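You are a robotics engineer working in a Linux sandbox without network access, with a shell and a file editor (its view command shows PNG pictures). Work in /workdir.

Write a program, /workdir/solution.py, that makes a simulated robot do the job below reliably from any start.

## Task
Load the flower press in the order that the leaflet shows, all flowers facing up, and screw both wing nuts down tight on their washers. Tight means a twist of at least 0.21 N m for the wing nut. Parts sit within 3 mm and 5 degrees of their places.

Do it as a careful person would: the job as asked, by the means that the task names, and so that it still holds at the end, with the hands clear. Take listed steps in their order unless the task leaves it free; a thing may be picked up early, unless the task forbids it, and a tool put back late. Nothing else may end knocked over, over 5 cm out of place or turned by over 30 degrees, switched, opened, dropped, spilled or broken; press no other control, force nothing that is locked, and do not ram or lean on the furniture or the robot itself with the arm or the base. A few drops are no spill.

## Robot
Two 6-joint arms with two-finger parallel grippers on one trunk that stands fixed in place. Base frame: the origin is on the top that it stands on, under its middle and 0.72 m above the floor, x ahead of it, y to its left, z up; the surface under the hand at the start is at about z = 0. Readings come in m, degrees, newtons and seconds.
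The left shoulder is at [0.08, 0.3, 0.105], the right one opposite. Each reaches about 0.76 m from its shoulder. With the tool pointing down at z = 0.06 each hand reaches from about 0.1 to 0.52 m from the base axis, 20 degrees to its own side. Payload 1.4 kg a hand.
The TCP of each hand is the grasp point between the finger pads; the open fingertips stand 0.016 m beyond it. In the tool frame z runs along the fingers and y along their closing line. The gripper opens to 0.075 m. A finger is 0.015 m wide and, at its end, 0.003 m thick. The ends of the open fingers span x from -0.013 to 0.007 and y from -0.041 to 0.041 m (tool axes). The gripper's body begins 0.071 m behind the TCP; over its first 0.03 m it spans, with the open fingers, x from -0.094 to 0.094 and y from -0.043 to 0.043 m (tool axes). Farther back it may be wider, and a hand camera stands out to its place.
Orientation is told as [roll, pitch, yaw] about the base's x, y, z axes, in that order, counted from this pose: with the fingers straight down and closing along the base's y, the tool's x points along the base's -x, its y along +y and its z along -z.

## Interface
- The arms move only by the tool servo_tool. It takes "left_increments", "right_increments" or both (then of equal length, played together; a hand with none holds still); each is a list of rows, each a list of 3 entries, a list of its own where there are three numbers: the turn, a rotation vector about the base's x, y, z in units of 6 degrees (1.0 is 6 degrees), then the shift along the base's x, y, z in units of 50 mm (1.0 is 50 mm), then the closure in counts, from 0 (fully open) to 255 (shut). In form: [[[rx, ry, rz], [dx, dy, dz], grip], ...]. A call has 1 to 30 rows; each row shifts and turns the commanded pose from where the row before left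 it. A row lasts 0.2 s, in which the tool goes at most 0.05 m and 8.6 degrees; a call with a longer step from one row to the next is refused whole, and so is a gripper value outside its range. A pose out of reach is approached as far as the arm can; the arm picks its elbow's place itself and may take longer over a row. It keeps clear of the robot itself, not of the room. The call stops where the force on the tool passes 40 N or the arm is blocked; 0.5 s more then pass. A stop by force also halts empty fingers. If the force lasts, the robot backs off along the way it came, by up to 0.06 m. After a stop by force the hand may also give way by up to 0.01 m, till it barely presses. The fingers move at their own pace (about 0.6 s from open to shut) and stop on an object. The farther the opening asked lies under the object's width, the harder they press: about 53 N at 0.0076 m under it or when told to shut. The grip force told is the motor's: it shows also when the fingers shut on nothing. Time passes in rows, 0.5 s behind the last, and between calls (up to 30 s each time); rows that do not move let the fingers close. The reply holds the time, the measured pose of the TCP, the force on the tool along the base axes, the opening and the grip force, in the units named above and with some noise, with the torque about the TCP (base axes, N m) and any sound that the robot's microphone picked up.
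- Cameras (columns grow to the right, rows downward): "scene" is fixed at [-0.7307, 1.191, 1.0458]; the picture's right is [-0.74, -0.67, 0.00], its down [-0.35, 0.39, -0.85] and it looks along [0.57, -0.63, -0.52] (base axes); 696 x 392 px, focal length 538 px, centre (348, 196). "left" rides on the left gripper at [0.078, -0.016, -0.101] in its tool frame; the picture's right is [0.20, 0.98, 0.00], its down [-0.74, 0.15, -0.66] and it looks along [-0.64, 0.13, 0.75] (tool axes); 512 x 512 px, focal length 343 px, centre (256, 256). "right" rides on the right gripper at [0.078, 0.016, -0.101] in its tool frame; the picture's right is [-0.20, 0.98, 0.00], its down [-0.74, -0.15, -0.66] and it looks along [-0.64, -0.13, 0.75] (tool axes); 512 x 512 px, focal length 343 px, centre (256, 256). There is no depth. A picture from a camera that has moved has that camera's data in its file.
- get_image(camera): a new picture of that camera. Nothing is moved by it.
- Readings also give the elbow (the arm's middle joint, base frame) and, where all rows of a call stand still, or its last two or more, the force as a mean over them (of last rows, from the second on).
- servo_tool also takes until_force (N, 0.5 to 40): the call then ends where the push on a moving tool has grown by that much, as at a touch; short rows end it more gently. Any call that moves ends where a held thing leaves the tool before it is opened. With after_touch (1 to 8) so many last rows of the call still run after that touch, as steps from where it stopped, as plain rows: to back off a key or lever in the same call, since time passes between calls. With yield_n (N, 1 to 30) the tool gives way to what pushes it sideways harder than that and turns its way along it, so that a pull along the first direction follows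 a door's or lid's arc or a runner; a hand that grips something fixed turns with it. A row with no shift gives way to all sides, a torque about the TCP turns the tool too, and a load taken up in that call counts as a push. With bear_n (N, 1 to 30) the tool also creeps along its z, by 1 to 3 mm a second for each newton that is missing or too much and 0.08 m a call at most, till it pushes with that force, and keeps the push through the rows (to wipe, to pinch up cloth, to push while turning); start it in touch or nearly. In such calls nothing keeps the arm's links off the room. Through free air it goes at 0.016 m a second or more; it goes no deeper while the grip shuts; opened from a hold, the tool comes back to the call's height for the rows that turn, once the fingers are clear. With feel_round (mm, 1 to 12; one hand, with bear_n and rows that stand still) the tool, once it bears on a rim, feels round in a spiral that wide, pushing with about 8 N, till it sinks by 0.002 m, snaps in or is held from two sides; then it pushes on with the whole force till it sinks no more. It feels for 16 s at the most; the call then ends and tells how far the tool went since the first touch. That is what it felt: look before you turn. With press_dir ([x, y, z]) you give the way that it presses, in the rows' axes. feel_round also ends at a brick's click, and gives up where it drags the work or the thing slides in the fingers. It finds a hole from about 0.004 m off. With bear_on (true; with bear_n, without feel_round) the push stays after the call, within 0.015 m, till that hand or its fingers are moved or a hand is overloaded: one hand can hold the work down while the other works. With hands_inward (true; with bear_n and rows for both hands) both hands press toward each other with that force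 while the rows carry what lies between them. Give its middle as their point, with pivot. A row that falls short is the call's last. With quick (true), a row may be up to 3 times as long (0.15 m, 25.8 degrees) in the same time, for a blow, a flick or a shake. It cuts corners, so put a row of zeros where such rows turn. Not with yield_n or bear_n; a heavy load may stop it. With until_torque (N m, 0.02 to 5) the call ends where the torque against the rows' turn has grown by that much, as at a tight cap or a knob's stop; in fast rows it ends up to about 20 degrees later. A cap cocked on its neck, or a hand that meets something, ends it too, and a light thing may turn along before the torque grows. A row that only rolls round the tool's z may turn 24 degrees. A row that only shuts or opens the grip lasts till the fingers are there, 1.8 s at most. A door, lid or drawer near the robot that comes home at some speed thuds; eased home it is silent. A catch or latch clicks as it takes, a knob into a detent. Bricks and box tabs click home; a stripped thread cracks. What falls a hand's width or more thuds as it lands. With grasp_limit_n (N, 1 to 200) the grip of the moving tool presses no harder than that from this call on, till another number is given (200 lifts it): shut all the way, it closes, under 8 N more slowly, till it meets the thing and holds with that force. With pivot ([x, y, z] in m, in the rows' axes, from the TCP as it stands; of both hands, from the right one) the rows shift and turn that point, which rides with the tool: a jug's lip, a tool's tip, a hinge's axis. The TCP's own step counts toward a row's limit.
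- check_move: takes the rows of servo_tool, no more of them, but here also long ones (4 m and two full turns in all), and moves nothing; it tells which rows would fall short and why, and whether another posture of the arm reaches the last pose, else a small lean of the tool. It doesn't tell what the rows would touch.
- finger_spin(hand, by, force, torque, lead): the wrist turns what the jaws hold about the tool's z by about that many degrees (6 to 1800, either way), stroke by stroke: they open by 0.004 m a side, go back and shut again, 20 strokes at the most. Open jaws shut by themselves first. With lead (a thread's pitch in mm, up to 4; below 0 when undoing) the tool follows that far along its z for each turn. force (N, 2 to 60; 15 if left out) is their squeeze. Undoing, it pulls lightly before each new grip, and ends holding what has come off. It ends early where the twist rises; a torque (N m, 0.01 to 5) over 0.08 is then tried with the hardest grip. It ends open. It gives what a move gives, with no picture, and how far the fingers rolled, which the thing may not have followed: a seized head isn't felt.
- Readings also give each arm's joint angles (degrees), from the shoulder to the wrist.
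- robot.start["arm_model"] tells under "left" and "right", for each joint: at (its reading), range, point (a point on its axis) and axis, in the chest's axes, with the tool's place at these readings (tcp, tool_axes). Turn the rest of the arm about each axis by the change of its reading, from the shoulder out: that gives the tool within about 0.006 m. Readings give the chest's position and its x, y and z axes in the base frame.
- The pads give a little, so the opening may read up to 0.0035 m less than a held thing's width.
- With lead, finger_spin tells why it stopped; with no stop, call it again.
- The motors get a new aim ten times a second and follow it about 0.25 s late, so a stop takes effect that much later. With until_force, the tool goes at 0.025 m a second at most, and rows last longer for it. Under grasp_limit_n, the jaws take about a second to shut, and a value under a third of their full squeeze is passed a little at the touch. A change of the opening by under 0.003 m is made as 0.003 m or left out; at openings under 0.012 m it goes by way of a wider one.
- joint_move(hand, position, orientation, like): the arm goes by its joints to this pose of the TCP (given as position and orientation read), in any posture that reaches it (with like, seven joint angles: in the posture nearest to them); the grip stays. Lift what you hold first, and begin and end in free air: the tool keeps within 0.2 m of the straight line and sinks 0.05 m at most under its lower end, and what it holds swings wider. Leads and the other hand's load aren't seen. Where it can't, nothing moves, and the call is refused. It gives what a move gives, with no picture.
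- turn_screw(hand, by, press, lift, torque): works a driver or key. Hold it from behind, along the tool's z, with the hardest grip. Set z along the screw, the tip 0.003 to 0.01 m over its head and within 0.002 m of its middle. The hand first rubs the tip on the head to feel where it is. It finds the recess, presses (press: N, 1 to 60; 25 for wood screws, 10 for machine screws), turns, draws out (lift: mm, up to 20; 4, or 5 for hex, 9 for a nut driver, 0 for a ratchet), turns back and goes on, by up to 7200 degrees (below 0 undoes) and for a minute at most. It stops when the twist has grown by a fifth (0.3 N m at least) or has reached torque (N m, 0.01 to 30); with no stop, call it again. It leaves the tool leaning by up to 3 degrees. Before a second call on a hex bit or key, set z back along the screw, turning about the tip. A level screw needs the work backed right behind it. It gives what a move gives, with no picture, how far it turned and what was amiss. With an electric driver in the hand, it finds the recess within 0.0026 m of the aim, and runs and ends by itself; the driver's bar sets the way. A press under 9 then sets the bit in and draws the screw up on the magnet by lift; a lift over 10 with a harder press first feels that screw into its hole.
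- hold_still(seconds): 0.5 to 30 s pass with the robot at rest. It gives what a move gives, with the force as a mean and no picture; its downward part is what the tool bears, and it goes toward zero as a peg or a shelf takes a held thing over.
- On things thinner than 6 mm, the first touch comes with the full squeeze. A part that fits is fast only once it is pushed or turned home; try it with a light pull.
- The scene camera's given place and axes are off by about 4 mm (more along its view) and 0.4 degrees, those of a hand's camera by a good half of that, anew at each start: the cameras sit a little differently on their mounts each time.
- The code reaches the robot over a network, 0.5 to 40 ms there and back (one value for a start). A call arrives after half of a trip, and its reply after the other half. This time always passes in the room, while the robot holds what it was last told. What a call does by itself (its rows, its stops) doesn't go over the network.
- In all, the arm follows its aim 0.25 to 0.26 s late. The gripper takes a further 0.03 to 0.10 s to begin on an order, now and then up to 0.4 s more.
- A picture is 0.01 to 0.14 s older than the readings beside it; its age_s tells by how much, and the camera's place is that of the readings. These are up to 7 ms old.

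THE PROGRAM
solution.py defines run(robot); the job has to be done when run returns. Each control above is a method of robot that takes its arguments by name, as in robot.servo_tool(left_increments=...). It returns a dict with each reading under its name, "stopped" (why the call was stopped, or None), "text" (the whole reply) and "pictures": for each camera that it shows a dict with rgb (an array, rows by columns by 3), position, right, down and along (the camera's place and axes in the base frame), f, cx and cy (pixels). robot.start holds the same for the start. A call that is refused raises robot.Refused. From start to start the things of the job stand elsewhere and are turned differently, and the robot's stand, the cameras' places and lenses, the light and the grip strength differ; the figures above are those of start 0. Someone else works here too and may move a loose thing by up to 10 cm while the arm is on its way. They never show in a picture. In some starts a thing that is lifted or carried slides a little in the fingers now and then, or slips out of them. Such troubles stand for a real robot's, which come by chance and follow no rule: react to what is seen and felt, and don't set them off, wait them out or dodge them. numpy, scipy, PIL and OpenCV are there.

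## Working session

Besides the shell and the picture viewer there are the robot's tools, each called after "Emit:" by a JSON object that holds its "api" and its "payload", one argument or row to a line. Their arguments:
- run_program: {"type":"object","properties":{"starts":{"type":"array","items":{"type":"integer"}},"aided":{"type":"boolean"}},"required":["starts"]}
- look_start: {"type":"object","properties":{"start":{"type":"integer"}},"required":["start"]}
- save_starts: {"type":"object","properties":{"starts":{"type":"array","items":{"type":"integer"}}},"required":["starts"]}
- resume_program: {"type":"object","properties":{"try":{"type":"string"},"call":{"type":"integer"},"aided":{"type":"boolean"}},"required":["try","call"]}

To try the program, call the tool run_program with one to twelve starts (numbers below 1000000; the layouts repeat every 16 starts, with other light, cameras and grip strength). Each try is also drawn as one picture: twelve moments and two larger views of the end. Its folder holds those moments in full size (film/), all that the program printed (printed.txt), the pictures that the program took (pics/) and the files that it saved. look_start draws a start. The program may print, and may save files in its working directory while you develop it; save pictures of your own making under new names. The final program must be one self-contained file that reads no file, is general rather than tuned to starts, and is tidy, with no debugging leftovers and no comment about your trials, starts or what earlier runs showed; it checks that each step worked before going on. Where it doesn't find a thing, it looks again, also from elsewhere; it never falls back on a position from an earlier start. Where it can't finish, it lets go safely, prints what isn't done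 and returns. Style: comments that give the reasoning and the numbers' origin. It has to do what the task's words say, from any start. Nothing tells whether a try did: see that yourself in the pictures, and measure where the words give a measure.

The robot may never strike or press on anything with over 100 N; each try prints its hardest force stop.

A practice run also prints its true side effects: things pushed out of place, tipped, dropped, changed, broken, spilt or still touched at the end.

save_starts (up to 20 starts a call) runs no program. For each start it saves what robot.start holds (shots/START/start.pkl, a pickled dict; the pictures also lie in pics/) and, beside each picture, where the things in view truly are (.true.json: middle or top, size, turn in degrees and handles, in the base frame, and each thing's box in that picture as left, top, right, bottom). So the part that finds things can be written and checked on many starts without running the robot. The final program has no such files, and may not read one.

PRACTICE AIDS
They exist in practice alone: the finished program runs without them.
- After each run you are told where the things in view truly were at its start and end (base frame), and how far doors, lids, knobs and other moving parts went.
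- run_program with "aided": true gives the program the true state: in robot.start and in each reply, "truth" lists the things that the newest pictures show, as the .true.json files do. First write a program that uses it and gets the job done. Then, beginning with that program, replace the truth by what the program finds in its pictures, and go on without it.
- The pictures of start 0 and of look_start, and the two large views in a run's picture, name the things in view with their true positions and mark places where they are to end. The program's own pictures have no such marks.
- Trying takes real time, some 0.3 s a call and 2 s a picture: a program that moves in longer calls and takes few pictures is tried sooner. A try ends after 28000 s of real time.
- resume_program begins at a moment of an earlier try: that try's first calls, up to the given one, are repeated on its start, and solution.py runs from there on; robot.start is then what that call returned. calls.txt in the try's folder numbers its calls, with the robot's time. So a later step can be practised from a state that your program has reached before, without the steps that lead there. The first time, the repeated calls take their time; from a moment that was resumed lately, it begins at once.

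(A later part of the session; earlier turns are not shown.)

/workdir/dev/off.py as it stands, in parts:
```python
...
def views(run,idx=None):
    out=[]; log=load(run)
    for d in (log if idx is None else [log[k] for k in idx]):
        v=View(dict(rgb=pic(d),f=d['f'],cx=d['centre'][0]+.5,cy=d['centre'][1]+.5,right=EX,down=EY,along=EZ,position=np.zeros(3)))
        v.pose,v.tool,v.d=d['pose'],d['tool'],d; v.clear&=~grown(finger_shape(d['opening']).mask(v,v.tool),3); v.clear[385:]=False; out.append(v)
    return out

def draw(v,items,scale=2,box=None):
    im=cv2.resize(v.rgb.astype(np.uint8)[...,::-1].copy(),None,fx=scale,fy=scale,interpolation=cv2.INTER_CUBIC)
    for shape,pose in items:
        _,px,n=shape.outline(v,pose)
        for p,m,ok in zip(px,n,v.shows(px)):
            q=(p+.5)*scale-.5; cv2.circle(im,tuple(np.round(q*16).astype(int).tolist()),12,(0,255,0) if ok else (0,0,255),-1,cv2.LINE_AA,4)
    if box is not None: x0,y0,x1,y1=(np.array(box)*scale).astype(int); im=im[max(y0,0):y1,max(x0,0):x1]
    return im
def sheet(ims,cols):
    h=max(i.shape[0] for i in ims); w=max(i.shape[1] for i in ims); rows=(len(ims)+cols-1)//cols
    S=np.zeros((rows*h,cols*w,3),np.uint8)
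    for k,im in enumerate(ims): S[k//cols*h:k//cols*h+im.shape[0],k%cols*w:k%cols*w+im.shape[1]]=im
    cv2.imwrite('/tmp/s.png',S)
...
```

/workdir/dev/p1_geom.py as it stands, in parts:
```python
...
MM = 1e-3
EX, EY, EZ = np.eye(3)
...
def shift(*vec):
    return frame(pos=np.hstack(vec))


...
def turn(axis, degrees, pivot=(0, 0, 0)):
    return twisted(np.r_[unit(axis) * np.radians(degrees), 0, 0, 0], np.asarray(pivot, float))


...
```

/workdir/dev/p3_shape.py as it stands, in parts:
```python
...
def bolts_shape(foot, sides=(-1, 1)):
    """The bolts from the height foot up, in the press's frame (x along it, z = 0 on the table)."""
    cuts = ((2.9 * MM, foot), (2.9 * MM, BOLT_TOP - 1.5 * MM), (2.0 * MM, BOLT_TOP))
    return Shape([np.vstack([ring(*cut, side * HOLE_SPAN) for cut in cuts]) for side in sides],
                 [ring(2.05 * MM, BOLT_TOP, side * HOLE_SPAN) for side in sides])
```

```bash
cd /workdir/dev; cat e22.py; ls ../runs | tail -8; grep -v '^ *$' ../runs/054_start218/debug.txt | tail -70 | cut -c1-220
```

```text
def run(robot):
    robot=Spy(robot); job=Job(robot); job.survey(); res=[]
    arm=job.main; depth=4.5*MM
    try:
        for name in ('pad','purple blotter'):
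            part=job.find(name); job.take(part)
            seat=lambda: shift(0,0,job.top+part.thickness)@job.press
            def at(height,along=0.):
                return shift(0,along*arm.side,BOLT_TOP+height-carry(seat(),part.holes)[0,2])@seat()@inverse(part.in_hand)
            arm.travel(at(12*MM))
            for along in np.array([1,-1,1.6,-1.6,2.2,-2.2,1.3,-1.3])*MM:
                job.track(arm)
                arm.settle(at(2*MM,along),carry(part.in_hand,part.holes),.5*MM,1.2*MM)
                pre=carry(arm.pose@part.in_hand,part.holes)-carry(seat(),part.holes)
                arm.move(at(-3.5*MM,along),.02)
                hand=carry(arm.pose@part.in_hand,part.holes)-carry(seat(),part.holes)
                now=carry(job.track(arm),part.holes); post=now-carry(seat(),part.holes)
                arm.move(at(10*MM),.03)
                arm.move(shift(-part.width/2-.018,0,0)@at(10*MM),.1)
                view=arm.look(); view.clear&=~grown(part.shape.mask(view,view.tool@part.in_hand),4)
                job.measure_press(view); arm.move(at(8*MM),.1)
                debug('RES',name[:3],round(along*1e3,1),np.r_[pre[0,1],hand[0,1],post[0,1],post[:,0]]*1e3,(now[:,2]-BOLT_TOP)*1e3)
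            job.enter_bolts(seat,depth); job.slide_down(seat()); job.top+=part.thickness
            job.measure_press(job.press_view())
    except Trouble as e: print('TROUBLE',e)
    job.withdraw()
052_start221
052_start222
052_start223
053_start215
053_start218
054_start172
054_start185
054_start218
[45 #161] entered [ 0.57 -0.34  1.13  0.14] [-10.09   0.67]
[46 #164] press [  0.     0.   -90.15   0.11  -0.3    0.  ] 0.6 [array([-0.23,  0.03]), array([ 3.03, -0.01])]
[47 #166] track [ -0.29  -0.08 -90.15   0.83  -1.5   70.61] slip [-0.23 -0.07  0.03 -0.08  0.06 -0.03] 0.6 0.6
[47 #166]    moved 0.1
[48 #169] track [ -0.41   0.22 -90.16   0.02  -0.59  58.11] slip [-0.36 -0.01 -0.03 -0.05  0.03  0.04] 0.61 0.61
[48 #169]    moved 0.0
[48 #169] entered [-0.4  -0.4   0.12 -0.23] [-4.84 -4.95]
[49 #177] press [  0.     0.   -90.18  -0.09  -0.62   0.  ] 0.41 [array([-0.16, -0.32]), array([-0.24, -0.32])]
[49 #178] grip left purple blotter True 28 0 0 [ -40.39 -145.47   27.66] 36 0.002
[50 #181] hover purple blotter [   0.      0.05    0.03   -0.28 -145.03   16.94] 0.68 [-0.34  0.09  0.01 -0.25  0.37 -0.62] [ 0.55  0.25 -0.1  -1.32  0.47 -1.08] [ 0.8 -1.5  1. ]
[51 #188] down purple blotter [   0.08   -0.08    0.11   -0.12 -144.96   16.88] 0.64 [ 0.08 -0.13  0.08  0.16  0.06 -0.06] [-0.24 -0.25  0.16  0.06 -1.39 -0.37] [ 1.  -3.6 -1.7]
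[51 #190] closed 0.0536 6.5 [-2.2  5.7  0.1]
[52 #191] gripped [ 0.05 -0.18  0.14  0.74 -1.05  0.32] 0.65 [   0.07 -152.29    0.52  -28.56    0.01   29.43]
[53 #195] track [ -0.75  -0.01 -90.16  -1.95   0.32  74.4 ] slip [-0.17 -0.77 -0.09  0.46 -0.04  0.74] 0.52 0.58
[53 #195]    moved 2.8
[54 #200] track [  0.12   0.09 -90.12   0.7    0.08  58.83] slip [ 0.04  0.25  0.03  0.02  0.   -0.14] 0.59 0.59
[54 #200]    moved 0.1
[55 #203] press [  0.     0.   -90.23   0.45  -0.77   0.  ] 0.53 [array([ 0.61, -0.15]), array([ 0.47, -0.15])]
[55 #204] RES pur 1.0 [1.12 1.68 0.72 0.67 0.89] [-1.94 -2.32]
[56 #205] track [ -0.86  -0.69 -90.     1.1   -1.37  70.92] slip [-0.22 -0.8  -0.15  0.49 -0.14  0.83] 0.52 0.58
[56 #205]    moved 3.0
[57 #209] track [  0.    -0.04 -90.14   1.22  -2.28  61.81] slip [-0.11  0.29 -0.03 -0.1  -0.03  0.3 ] 0.54 0.54
[57 #209]    moved 0.1
[58 #212] press [  0.     0.   -90.18   0.5   -0.93   0.  ] 0.5 [array([-0.02, -0.15]), array([ 0.11, -0.15])]
[58 #213] RES pur -1.0 [-0.89 -0.97 -1.6   0.59  1.01] [0.7  0.72]
[59 #214] track [ -0.82  -0.46 -90.1    0.55  -2.31  70.08] slip [-0.11 -0.6  -0.02  0.26 -0.03  0.8 ] 0.53 0.57
[59 #214]    moved 2.4
[60 #218] track [ -0.11   0.   -90.07   1.17   0.36  57.81] slip [ 0.04  0.01  0.03 -0.04 -0.02  0.03] 0.55 0.55
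[60 #218]    moved 0.0
[61 #221] press [  0.     0.   -90.21   0.5   -0.88   0.  ] 0.49 [array([0.04, 0.05]), array([-0.04,  0.05])]
[61 #222] RES pur 1.6 [1.41 1.66 1.26 0.42 0.92] [-3.27 -3.13]
[62 #223] track [ -0.6   -0.76 -90.07   0.03  -1.06  70.09] slip [-0.15 -0.7  -0.05  0.44 -0.02  0.7 ] 0.54 0.58
[62 #223]    moved 2.5
[63 #227] track [  0.06  -0.03 -90.15  -0.12  -2.71  61.78] slip [ 0.28  0.4  -0.1  -0.28 -0.12  0.82] 0.56 0.54
[63 #227]    moved 0.2
[64 #230] press [  0.     0.   -90.26   0.45  -1.05   0.  ] 0.51 [array([ 0.02, -0.17]), array([-0.12, -0.17])]
[64 #231] RES pur -1.6 [-1.73 -1.69 -2.09 -0.79 -0.39] [0.6  0.48]
[65 #232] track [ -0.49  -0.47 -90.06   1.34  -0.84  69.77] slip [ 0.04 -0.49 -0.06 -0.02 -0.05  1.04] 0.54 0.54
[65 #232]    moved 2.1
[66 #238] track [ -0.17  -0.24 -90.4    0.23   0.31  58.22] slip [-0.03 -0.03 -0.02 -0.06 -0.06  0.28] 0.53 0.53
[66 #238]    moved 0.1
[67 #241] press [  0.     0.   -90.22   0.48  -0.94   0.  ] 0.52 [array([-0.03,  0.11]), array([0.08, 0.11])]
[67 #242] RES pur 2.2 [ 2.63  1.51  1.3  -0.15 -0.25] [-3.16 -2.58]
[68 #243] track [ -0.61  -0.43 -90.19   1.27  -1.01  69.08] slip [-0.13 -0.38 -0.08  0.14 -0.05  0.5 ] 0.56 0.54
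[68 #243]    moved 0.9
[69 #248] track [ -0.07   0.1  -90.23   0.94  -3.27  61.76] slip [-0.49  0.18 -0.06 -0.26 -0.02  0.12] 0.56 0.56
[69 #248]    moved 0.2
[70 #251] press [  0.     0.   -90.18   0.52  -1.03   0.  ] 0.5 [array([-0.01, -0.09]), array([ 0.1 , -0.09])]
[70 #252] RES pur -2.2 [-2.12 -1.81 -2.46  0.29  0.69] [0.75 0.65]
[71 #253] track [ -0.48  -0.34 -90.08   0.95  -1.52  69.72] slip [-0.23 -0.36 -0.09  0.04 -0.08  0.57] 0.57 0.55
[71 #253]    moved 0.8
[72 #258] track [ -0.23  -0.23 -89.85   1.21   0.32  58.2 ] slip [ 0.04 -0.24  0.06 -0.08  0.03  0.18] 0.52 0.53
[72 #258]    moved 0.2
[73 #261] press [  0.     0.   -90.1    0.67  -0.97   0.  ] 0.52 [array([0.04, 0.07]), array([0.27, 0.06])]
[73 #262] RES pur 1.3 [1.31 1.09 1.31 0.04 1.33] [-3.17 -2.57]
[74 #263] track [ -0.42  -0.6  -89.96   0.49  -1.92  69.55] slip [-0.15 -0.2  -0.1   0.03 -0.07  0.33] 0.57 0.57
[74 #263]    moved 0.2
[75 #267] track [ -0.14   0.2  -90.06   1.21  -2.34  61.78] slip [-0.21  0.15  0.02 -0.31  0.04  0.22] 0.55 0.55
[75 #267]    moved 0.1
[76 #270] press [  0.     0.   -90.21   0.57  -1.01   0.  ] 0.53 [array([ 0.05, -0.04]), array([-0.26, -0.04])]
[76 #271] RES pur -1.3 [-1.54 -1.26 -1.53  0.24  0.86] [0.79 0.58]
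[77 #273] track [ -0.13  -0.56 -90.27   1.96  -1.61  73.98] slip [-0.07 -0.04 -0.04 -0.19 -0.04  0.49] 0.58 0.57
[77 #273]    moved 0.1
[78 #277] track [ -0.51   0.47 -90.19   0.96  -0.58  59.25] slip [-0.23  0.08 -0.29 -0.33 -0.19  0.93] 0.53 0.5
[78 #277]    moved 0.8
[78 #277] entered [0.08 0.15 1.05 0.17] [-1.99 -2.53]
[79 #279] track [ -0.45   0.77 -90.22  -0.54  -0.02  53.45] slip [-0.26 -0.08 -0.17 -0.32 -0.18  0.45] 0.52 0.52
[79 #279]    moved 0.2
[79 #279] entered [-1.35  0.8  -0.75  0.81] [-7.33 -8.11]
[80 #285] press [  0.     0.   -90.02   0.4   -0.66   0.  ] 0.51 [array([-0.44,  0.35]), array([0.1 , 0.35])]
```

```bash
cd /workdir/dev; cat dbg.py; cat full.py; cat chaos.py; cat ed.py; cat off.py
```

```text
import pickle,sys
np.set_printoptions(linewidth=200,suppress=True,precision=2)
def show(t): return np.r_[np.degrees(t[:3]),t[3:]*1e3]
def sp(T): return show(twist_between(np.eye(4),T))
DBG=open('debug.txt','w')
def debug(*a): print('[%d #%d]'%(len(LOG)-1,SPY[0].n),*a,file=DBG,flush=True)
def debug_force(a,reply): a.reply=reply; a.force=a.to_mat[:3,:3]@reply[a.hand+'_force']
SPY=[]
class Spy:
    def __init__(s,robot): s.r=robot; s.start=robot.start; s.Refused=robot.Refused; s.f=open('replies.txt','w'); s.n=0; s.truth=None; SPY.append(s)
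    def __getattr__(s,name):
        fn=getattr(s.r,name)
        def call(**k):
            r=fn(**k); s.n+=1
            if r.get('truth'): s.truth=r['truth']
            a={x:(np.round(np.sum([np.r_[np.array(w[0])*6,np.array(w[1])*50] for w in y],0),2).tolist(),len(y),y[-1][2]) if x.endswith('increments') else y for x,y in k.items()}
            other='right_' if 'left' in str(k) else 'left_'
            s.f.write('#%d %s %s\n   stopped=%r %s\n'%(s.n,name,a,r.get('stopped'),' | '.join(l for l in r['text'].split('\n') if not l.startswith((other,'chest')) and 'elbow:' not in l) if name!='get_image' else '')); s.f.flush()
            return r
        return call
REAL_LOOK=Arm.look
LOG=[]; LOGF=open('log.pkl','wb')
def look(a,afresh=False,tag=''):
    v=REAL_LOOK(a,afresh); tag=tag or sys._getframe(1).f_code.co_name; v.fixed=v.surprise is not None; v.n=len(LOG)
    if afresh or not v.fixed or np.abs(show(v.surprise)).max()>2.5: debug('look',len(LOG),a.hand[0],tag,show(v.surprise) if v.fixed else 'UNFIXED')
    d=dict(tag=tag,hand=a.hand,rgb=cv2.imencode('.png',v.rgb.astype(np.uint8))[1],fixed=v.fixed,f=v.f,centre=v.centre,pose=v.pose,tool=v.tool,opening=a.opening,truth=getattr(a.robot,'truth',None)); pickle.dump(d,LOGF); LOGF.flush(); LOG.append(0); return v
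Arm.look=look
def spy(a,target,dist,yaw,pitch,pixel=(256,110)):
    T=tool_pose((0,0,0),yaw,pitch); C=T@a.camera
    ray=unit(C[:3,:3]@np.r_[(np.array(pixel)-256)/343,1])
    return shift(np.array(target)-dist*ray-C[:3,3])@T
def things(robot,name):
    t=robot.truth; t=t['things'] if isinstance(t,dict) else t
    return [x for x in t if name in x['name'] and x['centre'][2]>-.02]
def flat(o,depth=0):
    """objects -> plain data"""
    if isinstance(o,(Arm,)): return ('Arm',o.hand)
    return o
def checkpoint(job,name):
    """Saves the job's state; resume at call SPY[0].n."""
    import io
    class P(pickle.Pickler):
        def persistent_id(s,o):
            if isinstance(o,Spy): return 'robot'
            if isinstance(o,type) and globals().get(o.__name__) is o: return 'c:'+o.__name__
            for k in('SHEET','BOARD','NUT','WASHER'):
                if o is globals()[k]: return 'c:'+k
    def plain(o):
        return o
    for a in job.arms: a.reply={k:v for k,v in a.reply.items() if k!='pictures'}; a.tip_views=[None]*len(a.tip_views)
    with open('ck_%s.pkl'%name,'wb') as f: P(f,protocol=2).dump((SPY[0].n,job))
    debug('checkpoint',name,SPY[0].n)
def restore(robot,path):
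    class U(pickle.Unpickler):
        def persistent_load(s,k): return robot if k=='robot' else globals()[k[2:]]
    n,job=U(open(path,'rb')).load(); robot.n=n
    return job
REAL_PLAY=Arm.play_rows; MOVF=open('moves.pkl','wb')
def play_rows(a,aims,**o):
    before=(a.aim,a.told,a.joints)
    try: return REAL_PLAY(a,aims,**o)
    finally:
        pickle.dump(dict(n=SPY[0].n,hand=a.hand,before=before,aims=aims[-4:],count=len(aims),told=a.told,joints=a.joints,options=o,force=a.force,torque=a.torque,stopped=a.reply['stopped'],load=a.load.name if a.load else None,by=sys._getframe(2).f_code.co_name+'/'+sys._getframe(3).f_code.co_name,t=a.reply['time_s']),MOVF); MOVF.flush()
Arm.play_rows=play_rows
def restore_any(robot,name):
    import glob
    for p in sorted(glob.glob('/workdir/runs/*/ck_%s.pkl'%name),reverse=True):
        try: job=restore(robot,p)
        except Exception as e: continue
        a=job.active
        if np.abs(np.array(a.reply[a.hand+'_position'])-robot.start[a.hand+'_position']).max()<.0004 and abs(a.reply['time_s']-robot.start['time_s'])<3:
            debug('restored',p); fresh=Job.__new__(Job)
            for k,v in dict(stray=None).items():
                if not hasattr(job,k): setattr(job,k,v)
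            for a in job.arms: a.kin.limits[2,0]=np.radians(32)
            return job
    raise SystemExit('no checkpoint')
REAL_READ=Job.read_order
def read_order(job):
    job.order=REAL_READ(job); return job.order
Job.read_order=read_order
REAL_RECOVER=Workplace.recover
def recover(job,trouble):
    REAL_RECOVER(job,trouble); checkpoint(job,'r%d'%SPY[0].n)
Workplace.recover=recover
def nuts(job):
    first=job.add_nut(1); job.prove_nut(-1,job.add_nut(-1)); job.prove_nut(1,first)
Job.nuts=nuts
def carry_on(job):
    """From a checkpoint to the end."""
    done=sum(STRIPS.values())-sum(job.left[k] for k in STRIPS)
    for name in job.order[done:]:
        hint=job.hint; real=job.persist
        job.add_layer(name)
    for side in (-1,1)[2-job.left['washer']:]: job.add_washer(side)
    if job.left['wing nut']==2: job.nuts()
    else:
        first=job.fitted[2]; job.prove_nut(-1,job.add_nut(-1)); job.prove_nut(1,first)
REAL_RUN=run
def run(robot): REAL_RUN(Spy(robot))
import random
RNG=random.Random()
CHANCE={'pad':.2,'pink blotter':.35,'yellow blotter':.35,'purple blotter':.35,'lid':.3,'washer':.4,'wing nut':.25}
REAL_PICK=Workplace.pick
def pick(job,arm,grip):
    arm.doom=RNG.randrange(0,4) if RNG.random()<CHANCE[grip.part.name] else None
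    REAL_PICK(job,arm,grip)
Workplace.pick=pick
PLAY2=Arm.play_rows
def play_rows3(a,aims,**o):
    if a.load and getattr(a,'doom',None) is not None and len(aims)>=4 and apart(a.aim,aims[-1])>.015:
        a.doom-=1
        if a.doom<0:
            a.doom=None
            k=RNG.randrange(0,len(aims)-2); g=a.grip; wide=int(np.clip(255*(1-(a.opening+.012)/MAX_OPENING),0,255))
            aims=aims[:k+4]; count=[0]; real=a.row
            def row(before,aim):
                r=real(before,aim); r[2]=wide if count[0]>=k else g; count[0]+=1; return r
            a.row=row
            try: PLAY2(a,aims+[aims[-1]]*2)
            finally: del a.row
            debug('CHAOS drop',a.load.name,sp(a.pose@a.load.in_hand)); print('CHAOS',a.load.name,np.round((a.pose@a.load.in_hand)[:3,3]*1e3))
            return 'chaos'
    return PLAY2(a,aims,**o)
Arm.play_rows=play_rows3
def sub(f,a,b):
    s=open(f).read(); assert s.count(a)==1,(f,a[:60],s.count(a)); open(f,'w').write(s.replace(a,b))
def span(f,a,z,b):
    """replace from the start of a up to the start of z"""
    s=open(f).read(); assert s.count(a)==1,(f,a[:60],s.count(a)); i=s.index(a); j=s.index(z,i+len(a)) if z else len(s); open(f,'w').write(s[:i]+b+s[j:])
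import sys,pickle,glob,json
import numpy as np
exec(''.join(open(p).read() for p in sorted(glob.glob('/workdir/dev/p[0-9]*_*.py'))))
np.set_printoptions(linewidth=200,suppress=True,precision=2)
class Fake:
    def __init__(s,n): s.start=pickle.load(open(f'/workdir/shots/{n}/start.pkl','rb'))
def arms(n=0,mat=None):
    r=Fake(n); mat=shift(.275,.05,0) if mat is None else mat
    return Arm(r,'left',mat),Arm(r,'right',mat)
def load(run):
    f=open(glob.glob(f'/workdir/runs/{run}/log.pkl' if '_' in run else f'/workdir/runs/{run}*/log.pkl')[0],'rb'); out=[]
    try:
        while 1: out.append(pickle.load(f))
    except (EOFError,pickle.UnpicklingError): pass
    return out[0] if isinstance(out[0],list) else out
def pic(d): return d['rgb'] if d['rgb'].ndim==3 else cv2.imdecode(d['rgb'],1)
def views(run,idx=None):
    out=[]; log=load(run)
    for d in (log if idx is None else [log[k] for k in idx]):
        v=View(dict(rgb=pic(d),f=d['f'],cx=d['centre'][0]+.5,cy=d['centre'][1]+.5,right=EX,down=EY,along=EZ,position=np.zeros(3)))
        v.pose,v.tool,v.d=d['pose'],d['tool'],d; v.clear&=~grown(finger_shape(d['opening']).mask(v,v.tool),3); v.clear[385:]=False; out.append(v)
    return out

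def draw(v,items,scale=2,box=None):
    im=cv2.resize(v.rgb.astype(np.uint8)[...,::-1].copy(),None,fx=scale,fy=scale,interpolation=cv2.INTER_CUBIC)
    for shape,pose in items:
        _,px,n=shape.outline(v,pose)
        for p,m,ok in zip(px,n,v.shows(px)):
            q=(p+.5)*scale-.5; cv2.circle(im,tuple(np.round(q*16).astype(int).tolist()),12,(0,255,0) if ok else (0,0,255),-1,cv2.LINE_AA,4)
    if box is not None: x0,y0,x1,y1=(np.array(box)*scale).astype(int); im=im[max(y0,0):y1,max(x0,0):x1]
    return im
def sheet(ims,cols):
    h=max(i.shape[0] for i in ims); w=max(i.shape[1] for i in ims); rows=(len(ims)+cols-1)//cols
    S=np.zeros((rows*h,cols*w,3),np.uint8)
    for k,im in enumerate(ims): S[k//cols*h:k//cols*h+im.shape[0],k%cols*w:k%cols*w+im.shape[1]]=im
    cv2.imwrite('/tmp/s.png',S)
def show(t): return np.r_[np.degrees(t[:3]),t[3:]*1e3]
def sp(T): return show(twist_between(np.eye(4),T))
def debug(*a): print('     ',*a)
def loadall(p):
    f=open(p,'rb'); out=[]
    try:
        while 1: out.append(pickle.load(f))
    except (EOFError,pickle.UnpicklingError): pass
    return out
def scatter(pts,xr,yr,size=(250,220)):
    im=np.full((size[1],size[0],3),255,np.uint8); f=lambda x,y:(int((x-xr[0])/(xr[1]-xr[0])*size[0]),int((yr[1]-y)/(yr[1]-yr[0])*size[1]))
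    cv2.line(im,f(xr[0],0),f(xr[1],0),(180,)*3); cv2.line(im,f(0,yr[0]),f(0,yr[1]),(180,)*3)
    for y in(-.5,.5): cv2.line(im,f(xr[0],y),f(xr[1],y),(230,)*3)
    for x,y,c in pts: cv2.circle(im,f(x,y),2,cv2.cvtColor(np.uint8([[[c*47%180,255,200]]]),cv2.COLOR_HSV2BGR)[0,0].tolist(),-1)
    cv2.rectangle(im,(0,0),(size[0]-1,size[1]-1),(0,0,0)); return im
def job_from(path,robot=None):
    class U(pickle.Unpickler):
        def persistent_load(s,k): return robot if k=='robot' else globals()[k[2:]]
        def find_class(s,m,n): return globals()[n] if n in globals() and m not in('numpy','builtins') and not m.startswith('numpy') else super().find_class(m,n)
    return U(open(path,'rb')).load()[1]
def mk(d):
    v=View(dict(rgb=pic(d),f=d['f'],cx=d['centre'][0]+.5,cy=d['centre'][1]+.5,right=EX,down=EY,along=EZ,position=np.zeros(3)))
    v.pose,v.tool,v.d=d['pose'],d['tool'],d; v.clear&=~grown(finger_shape(d['opening']).mask(v,v.tool),3); v.clear[385:]=False; return v
```

```bash
cd /workdir/dev; for s in 218 172 185; do echo == $s; grep -E 'RES|press|entered' ../runs/054_start$s/debug.txt | head -24 | sed -e 's/array//g' -e 's/  */ /g' | cut -c1-130; done
```

```text
== 218
[15 #49] press [ 0. 0. -90.16 -0.3 -0.26 0. ] 0.5 [([-0.86, 0.34]), ([-0.94, 0.34])]
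[21 #75] press [ 0. 0. -91.12 -1.1 0.31 0. ] 0.55 [([0.6 , 0.55]), ([-2.19, 0.58])]
[21 #76] RES pad 1.0 [1.55 1.5 0.68 0.66 0.69] [-3.39 -1.98]
[24 #87] press [ 0. 0. -91.26 -1.28 0.22 0. ] 0.56 [([ 0.01, -0.1 ]), ([-0.38, -0.09])]
[24 #88] RES pad -1.0 [-0.91 -0.34 -1.51 -0.27 -0.18] [-0.22 0.36]
[27 #100] press [ 0. 0. -91.2 -1.15 0.11 0. ] 0.58 [([ 0.05, -0.1 ]), ([ 0.22, -0.1 ])]
[27 #101] RES pad 1.6 [1.58 1.27 1.17 0.16 0.57] [-3.16 0.34]
[30 #109] press [ 0. 0. -91.16 -1.13 0.05 0. ] 0.58 [([-0.03, -0.06]), ([ 0.07, -0.06])]
[30 #110] RES pad -1.6 [-1.47 -1.62 -1.81 -0.3 -0.06] [0.6 0.4]
[33 #123] press [ 0. 0. -91.21 -1.19 0.09 0. ] 0.6 [([0.01, 0.03]), ([-0.12, 0.03])]
[33 #124] RES pad 2.2 [ 2.55 2.6 2.36 -0.01 -0.14] [0.98 0.44]
[36 #135] press [ 0. 0. -91.12 -1.16 -0.03 0. ] 0.6 [([-0.09, -0.11]), ([ 0.16, -0.12])]
[36 #136] RES pad -2.2 [-2.17 -2.08 -2.72 -0.04 0.55] [0.3 0.48]
[39 #144] press [ 0. 0. -91.22 -1.31 -0.28 0. ] 0.59 [([-0.01, -0.26]), ([-0.29, -0.25])]
[39 #145] RES pad 1.3 [1.36 0.85 0.93 0.61 1.37] [-4.45 -0.07]
[42 #152] press [ 0. 0. -91.27 -1.29 -0.31 0. ] 0.6 [([ 0.1 , -0.03]), ([-0.06, -0.03])]
[42 #153] RES pad -1.3 [-1.55 -1.74 -1.62 0.26 0.67] [0.92 0.52]
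[44 #159] entered [-1.1 0.29 -0.16 0.56] [-6.54 0.67]
[45 #161] entered [ 0.57 -0.34 1.13 0.14] [-10.09 0.67]
[46 #164] press [ 0. 0. -90.15 0.11 -0.3 0. ] 0.6 [([-0.23, 0.03]), ([ 3.03, -0.01])]
[48 #169] entered [-0.4 -0.4 0.12 -0.23] [-4.84 -4.95]
[49 #177] press [ 0. 0. -90.18 -0.09 -0.62 0. ] 0.41 [([-0.16, -0.32]), ([-0.24, -0.32])]
[55 #203] press [ 0. 0. -90.23 0.45 -0.77 0. ] 0.53 [([ 0.61, -0.15]), ([ 0.47, -0.15])]
[55 #204] RES pur 1.0 [1.12 1.68 0.72 0.67 0.89] [-1.94 -2.32]
== 172
[12 #40] press [ 0. 0. -89.96 -0.04 0.01 0. ] 0.5 [([0.26, 0.51]), ([0.11, 0.51])]
[18 #63] press [ 0. 0. -89.83 0.26 0.35 0. ] 0.51 [([0.11, 0.33]), ([0.48, 0.33])]
[18 #64] RES pad 1.0 [ 1.22 1.21 1.22 -0.24 0.6 ] [-1.72 -2.13]
[21 #76] press [ 0. 0. -89.99 0.53 0.09 0. ] 0.56 [([ 0.51, -0.26]), ([ 0.04, -0.26])]
[21 #77] RES pad -1.0 [-1. -0.61 -0.94 0.77 -0.21] [-2.9 -2.67]
[24 #88] press [ 0. 0. -89.99 0.41 0.02 0. ] 0.49 [([-0.13, -0.07]), ([-0.12, -0.07])]
[24 #89] RES pad 1.6 [ 1.88 1.32 0.6 -0.07 -0.52] [-3.5 -3.62]
[27 #99] press [ 0. 0. -90.01 0.58 0.12 0. ] 0.55 [([0.19, 0.1 ]), ([0.15, 0.1 ])]
[27 #100] RES pad -1.6 [-1.77 -1.35 -1.54 -1.86 -0.98] [0.48 0.76]
[30 #110] press [ 0. 0. -89.98 0.55 0.09 0. ] 0.59 [([-0.06, -0.02]), ([ 0.01, -0.02])]
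[30 #111] RES pad 2.2 [ 2.03 1.91 2.14 -1.39 -0.56] [0.58 0.6 ]
[33 #119] press [ 0. 0. -90.03 0.48 0.13 0. ] 0.5 [([0.01, 0.04]), ([-0.14, 0.04])]
[33 #120] RES pad -2.2 [-2.34 -2.29 -3.02 -1.46 -0.6 ] [0.31 0.63]
[36 #138] press [ 0. 0. -89.95 0.54 0.15 0. ] 0.5 [([-0.06, 0.02]), ([0.18, 0.02])]
[36 #139] RES pad 1.3 [ 1.36 1.53 1.25 -1.38 -1.98] [-0.13 0.54]
[39 #146] press [ 0. 0. -90. 0.4 -0.01 0. ] 0.52 [([-0.07, -0.16]), ([-0.21, -0.16])]
[39 #147] RES pad -1.3 [-1.19 -1.44 -0.98 -0.72 0.34] [-4.34 -4.31]
[41 #154] entered [-2.19 -0.15 -1.09 0.28] [ 0.91 -8.41]
[42 #157] press [ 0. 0. -90.01 0.4 -0.01 0. ] 0.58 [([ 0., -0.]), ([-0.02, -0. ])]
[44 #164] entered [-0.59 0.07 1.03 0.26] [-3.56 -4.3 ]
[45 #171] press [ 0. 0. -89.97 0.45 -0.57 0. ] 0.53 [([ 0. , -0.56]), ([ 0.11, -0.56])]
[51 #194] press [ 0. 0. -89.94 0.47 -0.91 0. ] 0.6 [([-0.03, -0.34]), ([ 0.06, -0.34])]
[51 #195] RES pur 1.0 [1.12 0.55 0.63 0.21 0.09] [-2. -1.73]
[54 #208] press [ 0. -0. -89.91 0.53 -1.05 0. ] 0.57 [([ 0.02, -0.14]), ([ 0.1 , -0.14])]
== 185
[15 #49] press [ 0. 0. -89.95 -0.04 -0.17 0. ] 0.53 [([-0.93, 0.37]), ([-0.24, 0.37])]
[21 #71] press [ 0. 0. -90.03 0.59 0.22 0. ] 0.57 [([0.76, 0.38]), ([0.51, 0.38])]
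[21 #72] RES pad 1.0 [1.08 1.56 1.15 0.13 0.27] [-3.16 -0.93]
[24 #81] press [ 0. -0. -89.99 0.57 -0.26 0. ] 0.58 [([-0.08, -0.48]), ([ 0.04, -0.48])]
[24 #82] RES pad -1.0 [-0.57 -0.52 -0.22 0.41 0.31] [-1.62 -7.37]
[27 #97] press [ 0. -0. -90.01 0.54 -0.11 0. ] 0.61 [([-0.01, 0.16]), ([-0.06, 0.16])]
[27 #98] RES pad 1.6 [ 2.2 2.65 2.68 -0.54 -0.78] [0.48 0.48]
[30 #108] press [ 0. -0. -90.08 0.48 -0.2 0. ] 0.49 [([ 0.04, -0.1 ]), ([-0.15, -0.1 ])]
[30 #109] RES pad -1.6 [-1.77 -1.68 -0.76 -0.4 0.37] [-3.45 -3.26]
[33 #118] press [ 0. -0. -90.03 0.58 -0.2 0. ] 0.59 [([0.03, 0.01]), ([0.17, 0.01])]
[33 #119] RES pad 2.2 [ 2.58 2.61 2.37 -0.01 0.43] [0.7 0.72]
[36 #126] press [ 0. -0. -90.04 0.67 -0.2 0. ] 0.57 [([0.1, 0. ]), ([0.06, 0. ])]
[36 #127] RES pad -2.2 [-2.48 -2.39 -2.44 -0.09 0.57] [0.67 0.73]
[39 #136] press [ 0. -0. -90.03 0.4 0.16 0. ] 0.56 [([-0.28, 0.36]), ([-0.24, 0.36])]
[39 #137] RES pad 1.3 [ 1.7 1.29 1.55 -0.95 -0.4 ] [-3.71 -3.56]
[42 #146] press [ 0. -0. -90.05 0.62 -0.28 0. ] 0.58 [([ 0.25, -0.45]), ([ 0.18, -0.45])]
[42 #147] RES pad -1.3 [-1.58 -0.79 -0.51 -0.65 -0.65] [-2.48 -2.79]
[44 #154] entered [ 0.03 -0.11 0.13 -0.02] [-3.35 -2.9 ]
[45 #161] press [ 0. -0. -89.9 0.35 -0.49 0. ] 0.52 [([-0.49, -0.21]), ([-0.04, -0.21])]
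[51 #188] press [ 0. -0. -90.25 0.06 0.14 0. ] 0.6 [([0.21, 0.63]), ([-0.8 , 0.64])]
[51 #189] RES pur 1.0 [ 1.26 0.82 1.23 0.24 -0.28] [-1.91 -1.36]
[54 #199] press [ 0. -0. -90.36 0.01 -0.36 0. ] 0.59 [([ 0.11, -0.5 ]), ([-0.22, -0.5 ])]
[54 #200] RES pur -1.0 [-1.18 -0.64 -0.63 -1.24 -1.45] [-3.84 0.5 ]
[57 #208] press [ 0. -0. -90.36 -0.01 -0.12 0. ] 0.6 [([-0.02, 0.24]), ([-0.03, 0.24])]
```

```bash
cd /workdir/dev; cat p3_shape.py | sed -n 1,224p
```

```text
# ---------------------------------------------------------------------------
# Shapes, and fitting their outlines to the edges in pictures
# ---------------------------------------------------------------------------

def ring(radius, z, x=0.0, count=24):
    angles = np.linspace(0, 2 * np.pi, count, endpoint=False)
    return np.c_[x + radius * np.cos(angles), radius * np.sin(angles), np.full(count, z)]


class Shape:
    """A thing in its own frame: convex pieces, given by their corners; the rims of its holes; and faces
    whose borders show as edges, each with the number of its piece. Rims and faces run anticlockwise
    when seen from the side on which they show."""

    def __init__(self, pieces, rims=(), faces=(), plain=False):
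        self.pieces, self.details = list(pieces), [(None, rim) for rim in rims] + list(faces)
        self.plain = plain           # whether its colour stays the same from the edge inward

    def hulls(self, view, pose):
        """Each piece's silhouette, as a loop of its corners."""
        loops = []
        for piece in self.pieces:
            points = carry(pose, piece)
            order = cv2.convexHull(view.project(points).astype(np.float32), returnPoints=False)
            loops.append(points[order[:, 0]])
        return loops

    def mask(self, view, pose):
        out = np.zeros(view.rgb.shape[:2], np.uint8)
        for loop in self.hulls(view, pose):
            cv2.fillConvexPoly(out, np.clip(view.project(loop), -4000, 4000).round().astype(np.int32), 1)
        return out > 0

    def outline(self, view, pose, spacing=3.0):
        """Points on the visible outline, their pixels, and the normals there, away from the thing."""
        loops, owners = self.hulls(view, pose), list(range(len(self.pieces)))
        for owner, loop in self.details:
            loop = carry(pose, loop)
            if angle_between(np.cross(loop[1] - loop[0], loop[2] - loop[1]), view.eye - loop[0]) < 78:
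                loops.append(loop)
                owners.append(owner)
        corners = [view.project(loop) for loop in loops]
        sides = [np.roll(loop, -1, 0) - loop for loop in corners]
        outward = [unit(side[:, ::-1] * [1, -1]) for side in sides]
        found = []
        for k, (loop, owner) in enumerate(zip(loops, owners)):
            ends = np.r_[0, np.cumsum(np.minimum(np.linalg.norm(sides[k], axis=1), 900))]
            gap = spacing / 2.5 if owner is None else spacing
            stations = np.arange(gap / 2, ends[-1], gap)
            side = np.searchsorted(ends, stations) - 1
            share = ((stations - ends[side]) / (ends[side + 1] - ends[side]))[:, None]
            points = loop[side] * (1 - share) + loop[(side + 1) % len(loop)] * share
            pixels = view.project(points)
            keep = np.ones(len(points), bool)
            for other in range(len(self.pieces)):
                if owner not in (None, other):
                    keep &= (pixels @ outward[other].T - (corners[other] * outward[other]).sum(1)).max(1) > 0.5
            found.append(np.c_[points, pixels, outward[k][side]][keep])
        found = np.vstack(found)
        return found[:, :3], found[:, 3:5], found[:, 5:]


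def nearest_edges(view, pixels, normals, reach, plain):
    """Along each normal, the offset to the likeliest edge within reach pixels, and its weight."""
    steps = np.arange(-reach - 3, reach + 1.6, 0.5)
    line = pixels[:, None] + steps[:, None] * normals[:, None]
    beside = normals[:, None, ::-1] * [0.8, -0.8]
    profile = sum(sample(view.rgb, line + k * beside) for k in (-1, 0, 1)) / 3
    slope = np.nan_to_num(np.linalg.norm(profile[:, 5:-1] - profile[:, 3:-3], axis=2))
    steps, before, peak, after = steps[5:-3], slope[:, :-2], slope[:, 1:-1], slope[:, 2:]
    strength = peak / (peak + 20) * ((peak >= before) & (peak > after) & (peak > 5))
    if plain:
        deep = np.log(sample(view.smooth, pixels - (reach + 4) * normals) + 20)
        strength = strength * np.nan_to_num(
            1 / (1 + (np.linalg.norm(np.log(profile[:, 1:-7] + 20) - deep[:, None], axis=2) / 0.3) ** 2))
    row, best = np.arange(len(pixels)), (strength * np.exp(-0.5 * (steps / reach) ** 2)).argmax(1)
    before, peak, after = before[row, best], peak[row, best], after[row, best]
    offsets = steps[best] + 0.25 * (after - before) / np.maximum(2 * peak - before - after, 1e-3)
    # The pictures' gamma makes the brighter side of an edge look wider, by up to 0.4 px.
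    inner, outer = (np.nan_to_num(profile[row, best + k].sum(1)) + 30 for k in (2, 8))
    return offsets - 0.6 * (inner - outer) / (inner + outer), strength[row, best]


class Fit:
    """A shape's pose fitted to its outline in some pictures, starting from a guess. The guess
    counts as a measurement too: spread tells how good it is (degrees about axes, then metres along them)."""

    def __init__(self, shape, guess, views, spread, reaches=(6, 4, 2.5, 1.5), ignore=None, axes=np.eye(3)):
        axes = np.kron(np.eye(2), axes)
        sigma = np.maximum(np.r_[np.radians(spread[:3]), spread[3:]], 1e-6)
        prior = axes @ np.diag(sigma ** -2.0) @ axes.T
        pose = guess
        for reach in reaches:
            jac, offsets, weights = np.zeros((0, 6)), np.zeros(0), np.zeros(0)
            for view in views:
                points, pixels, normals = shape.outline(view, pose)
                keep = view.shows(pixels) if ignore is None else ~ignore(points, pixels, view)
                found = nearest_edges(view, pixels[keep], normals[keep], reach, shape.plain)
                jac = np.vstack([jac, view.pixel_jacobian(points[keep], normals[keep], pose[:3, 3])])
                offsets, weights = np.r_[offsets, found[0]], np.r_[weights, found[1]]
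            step = np.zeros(6)
            for scale in (2.0, 1.0, 0.7, 0.6):
                trust = weights * tukey(offsets - jac @ step, scale * reach)
                step = np.linalg.solve(jac.T @ (jac * trust[:, None]) + prior,
                                       jac.T @ (trust * offsets) + prior @ twist_between(pose, guess))
            pose = twisted(step, pose[:3, 3]) @ pose
        self.pose, self.count = pose, len(offsets)
        # The share of the outline that lies on an edge: about 0.15 by chance, 0.5 to 0.8 when right.
        self.support = (weights * tukey(offsets - jac @ step, 1.5)).sum() / max(self.count, 1)


def best_fit(shape, guesses, views, spread, reaches, enough=1.0, **options):
    """The best of the fits from several guesses; the first one with enough support will do."""
    best = None
    for guess in guesses:
        fit = Fit(shape, guess, views, spread, reaches, **options)
        best = fit if best is None or fit.support > best.support else best
        if best.support > enough:
            break
    return best


def rounded_outline(half_width, radius, z, inset=0.0):
    arc = np.array([[np.cos(a), np.sin(a)] for a in np.radians([0, 30, 60, 90])]) * (radius - inset)
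    corner = arc + [HALF_LENGTH - radius, half_width - radius]
    return np.array([[sx * x, sy * y, z] for sx in (-1, 1) for sy in (-1, 1) for x, y in corner])


# The flat parts: origin in the middle of the top face, x along them. A pad's or a blotter's top
# face stands out from its darker sides. The lid's does not, so its whole silhouette is used.
SHEET = Shape([np.array([[x, y, 0] for x in (-HALF_LENGTH, HALF_LENGTH) for y in (-0.027, 0.027)])],
              [ring(HOLE_RADIUS, 0, x) for x in (-HOLE_SPAN, HOLE_SPAN)], plain=True)
BOARD = Shape([np.vstack([rounded_outline(0.028, 4 * MM, z * MM, inset * MM)
                          for z, inset in ((0, 0.8), (-0.8, 0), (-9.2, 0), (-10, 0.8))])],
              [ring(HOLE_RADIUS, -0.8 * MM, x) for x in (-HOLE_SPAN, HOLE_SPAN)])


# A finger in cross sections, in mm in the tool's frame: z, its back edge's x, its front edge's x,
# its inner face (from the half opening) and its outer face. Measured with the other hand's camera.
FINGER = np.array([[16, -3.7, 5.5, 0, 2.3], [14.5, -5.7, 7.5, 0, 2.4], [5, -14.1, 7.5, 0, 4.1],
                   [-20, -36, 7.5, 0.5, 12], [-35, -52, 7.5, 1.5, 21], [-43, -65, 7.5, 2, 27],
                   [-50, -94, 7.5, 2, 27], [-62, -94, 7.5, 2, 27]]) * MM
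TIP, TIP_MIDDLE = FINGER[0, 0], FINGER[0, 1:3].mean()   # z and x of the fingertips' ends


def finger_shape(opening, cuts=None):
    """Both fingers, each as a stack of convex slices between the given cross sections."""
    cuts = cuts or [(k, k + 1) for k in range(len(FINGER) - 1)]
    return Shape([np.array([[x, side * (opening / 2 + y), z] for z, *section in FINGER[first:last + 1]
                            for x in section[:2] for y in section[2:]])
                  for side in (-1, 1) for first, last in cuts])


@lru_cache
def hand_points(*openings):
    """Points all over the fingers, at each of these openings, and on the gripper's body and camera."""
    depths = np.r_[FINGER[:, 0], np.arange(0.012, -0.06, -0.004)]
    sections = np.array([np.interp(-depths, -FINGER[:, 0], FINGER[:, k]) for k in range(5)]).T
    fingers = [[x, side * (opening / 2 + y), z] for z, back, front, *faces in sections
               for x in np.linspace(back, front, 2 + int((front - back) / 0.008))
               for y in faces for side in (-1, 1) for opening in openings]
    body = [[x, y, z] for z, front in ((-0.071, 0.094), (-0.104, 0.110))
            for x in np.linspace(-0.094, front, 26) for y in np.linspace(-0.043, 0.043, 12)]
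    return np.array(fingers + body)


def block(x, y, half_x, half_y, top):
    return np.array([[x + sx * half_x, y + sy * half_y, top] for sx in (-1, 1) for sy in (-1, 1)])


class Relief:
    """A map of the heights of some convex things, for planning where the hand fits."""
    CELL, SIZE = MM, 1500

    def __init__(self, things):
        self.heights = np.zeros((self.SIZE, self.SIZE), np.float32)
        for points in sorted(things, key=lambda points: points[:, 2].max()):
            cv2.fillConvexPoly(self.heights, cv2.convexHull(self.cells(points)), float(points[:, 2].max()))
        self.widened = cv2.dilate(self.heights, np.ones((5, 5), np.uint8))

    def cells(self, points):
        return np.clip(np.round(points[..., :2] / self.CELL) + self.SIZE // 2, 0, self.SIZE - 1).astype(np.int32)

    def under(self, points):
        cells = self.cells(points)
        return self.heights[cells[..., 1], cells[..., 0]].astype(float)

    def met(self, view, pixel, above):
        """Where the ray through a pixel first comes within above of a level surface."""
        spots = view.on_plane(np.tile(pixel, (150, 1)), np.linspace(BOLT_TOP, 0, 150)[:, None] + above)
        lower = spots[:, 2] - above - self.under(spots)
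        floor = self.under(spots[np.argmax((lower < 0.01 * MM) & (lower > -2 * MM))])
        return view.on_plane(pixel, floor + above)

    def clearance(self, tool, hand):
        """How far the hand could sink. It keeps 2 mm from things sideways, and above them from 0.3 mm
        at the fingertips to 5 mm at the body."""
        points = carry(tool, hand)
        cells = self.cells(points)
        margins = 0.3 * MM + 0.06 * np.maximum(TIP - 5 * MM - hand[:, 2], 0)
        return (points[:, 2] - margins - self.widened[cells[:, 1], cells[:, 0]]).min()


# The wing nut: origin in the middle of its seating face, z along its bore, x along its wings.
WING = np.array([[5.6, 1.8], [8.4, 1.7], [14.4, 6.8], [16.3, 12.1], [15.3, 15.7], [12.1, 16.8], [8.8, 14.9],
                 [5.4, 8.8]]) * MM
WING_TIP, HUB_RADIUS, HUB_HEIGHT = WING[3], 7 * MM, 8 * MM
WING_FACES = [(piece, np.array([[side * x, y * 1.3 * MM, z] for x, z in WING])[::-side * y])
              for piece, side in ((1, -1), (2, 1)) for y in (-1, 1)]
NUT = Shape([np.vstack([ring(HUB_RADIUS, 0), ring(5.4 * MM, HUB_HEIGHT)])]
            + [np.vstack([face for owner, face in WING_FACES if owner == piece]) for piece in (1, 2)],
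            [ring(3 * MM, 0)[::-1], ring(3 * MM, HUB_HEIGHT)], WING_FACES)
WASHER_THICKNESS = 1.6 * MM
WASHER = Shape([ring(9.05 * MM, 0, count=32)], [ring(3.45 * MM, 0)])   # its top face
BOLT_TOP, BASE_TOP = 0.059, 0.018


def bolts_shape(foot, sides=(-1, 1)):
    """The bolts from the height foot up, in the press's frame (x along it, z = 0 on the table)."""
    cuts = ((2.9 * MM, foot), (2.9 * MM, BOLT_TOP - 1.5 * MM), (2.0 * MM, BOLT_TOP))
    return Shape([np.vstack([ring(*cut, side * HOLE_SPAN) for cut in cuts]) for side in sides],
                 [ring(2.05 * MM, BOLT_TOP, side * HOLE_SPAN) for side in sides])
```

```bash
cd /workdir/dev; cat > t52.py <<'E'
exec(open('off.py').read())
vs=views('054_start218',[15,21,46])
ims=[]
for v,(yaw,x,y) in zip(vs,((-90.16,-.3,-.26),(-91.12,-1.1,.31),(-90.15,.11,-.3))):
    P=shift(x*MM,y*MM,0)@turn(EZ,yaw)
    ims.append(draw(v,[(bolts_shape(.019),P)],2,(0,0,512,385)))
    print(v.eye*1e3)
sheet(ims[1:],1)
E
python3 t52.py
```

```text
[-12.34 142.53 183.77]
[-57.45 126.35 154.35]
[-45.33 111.44 168.26]
```

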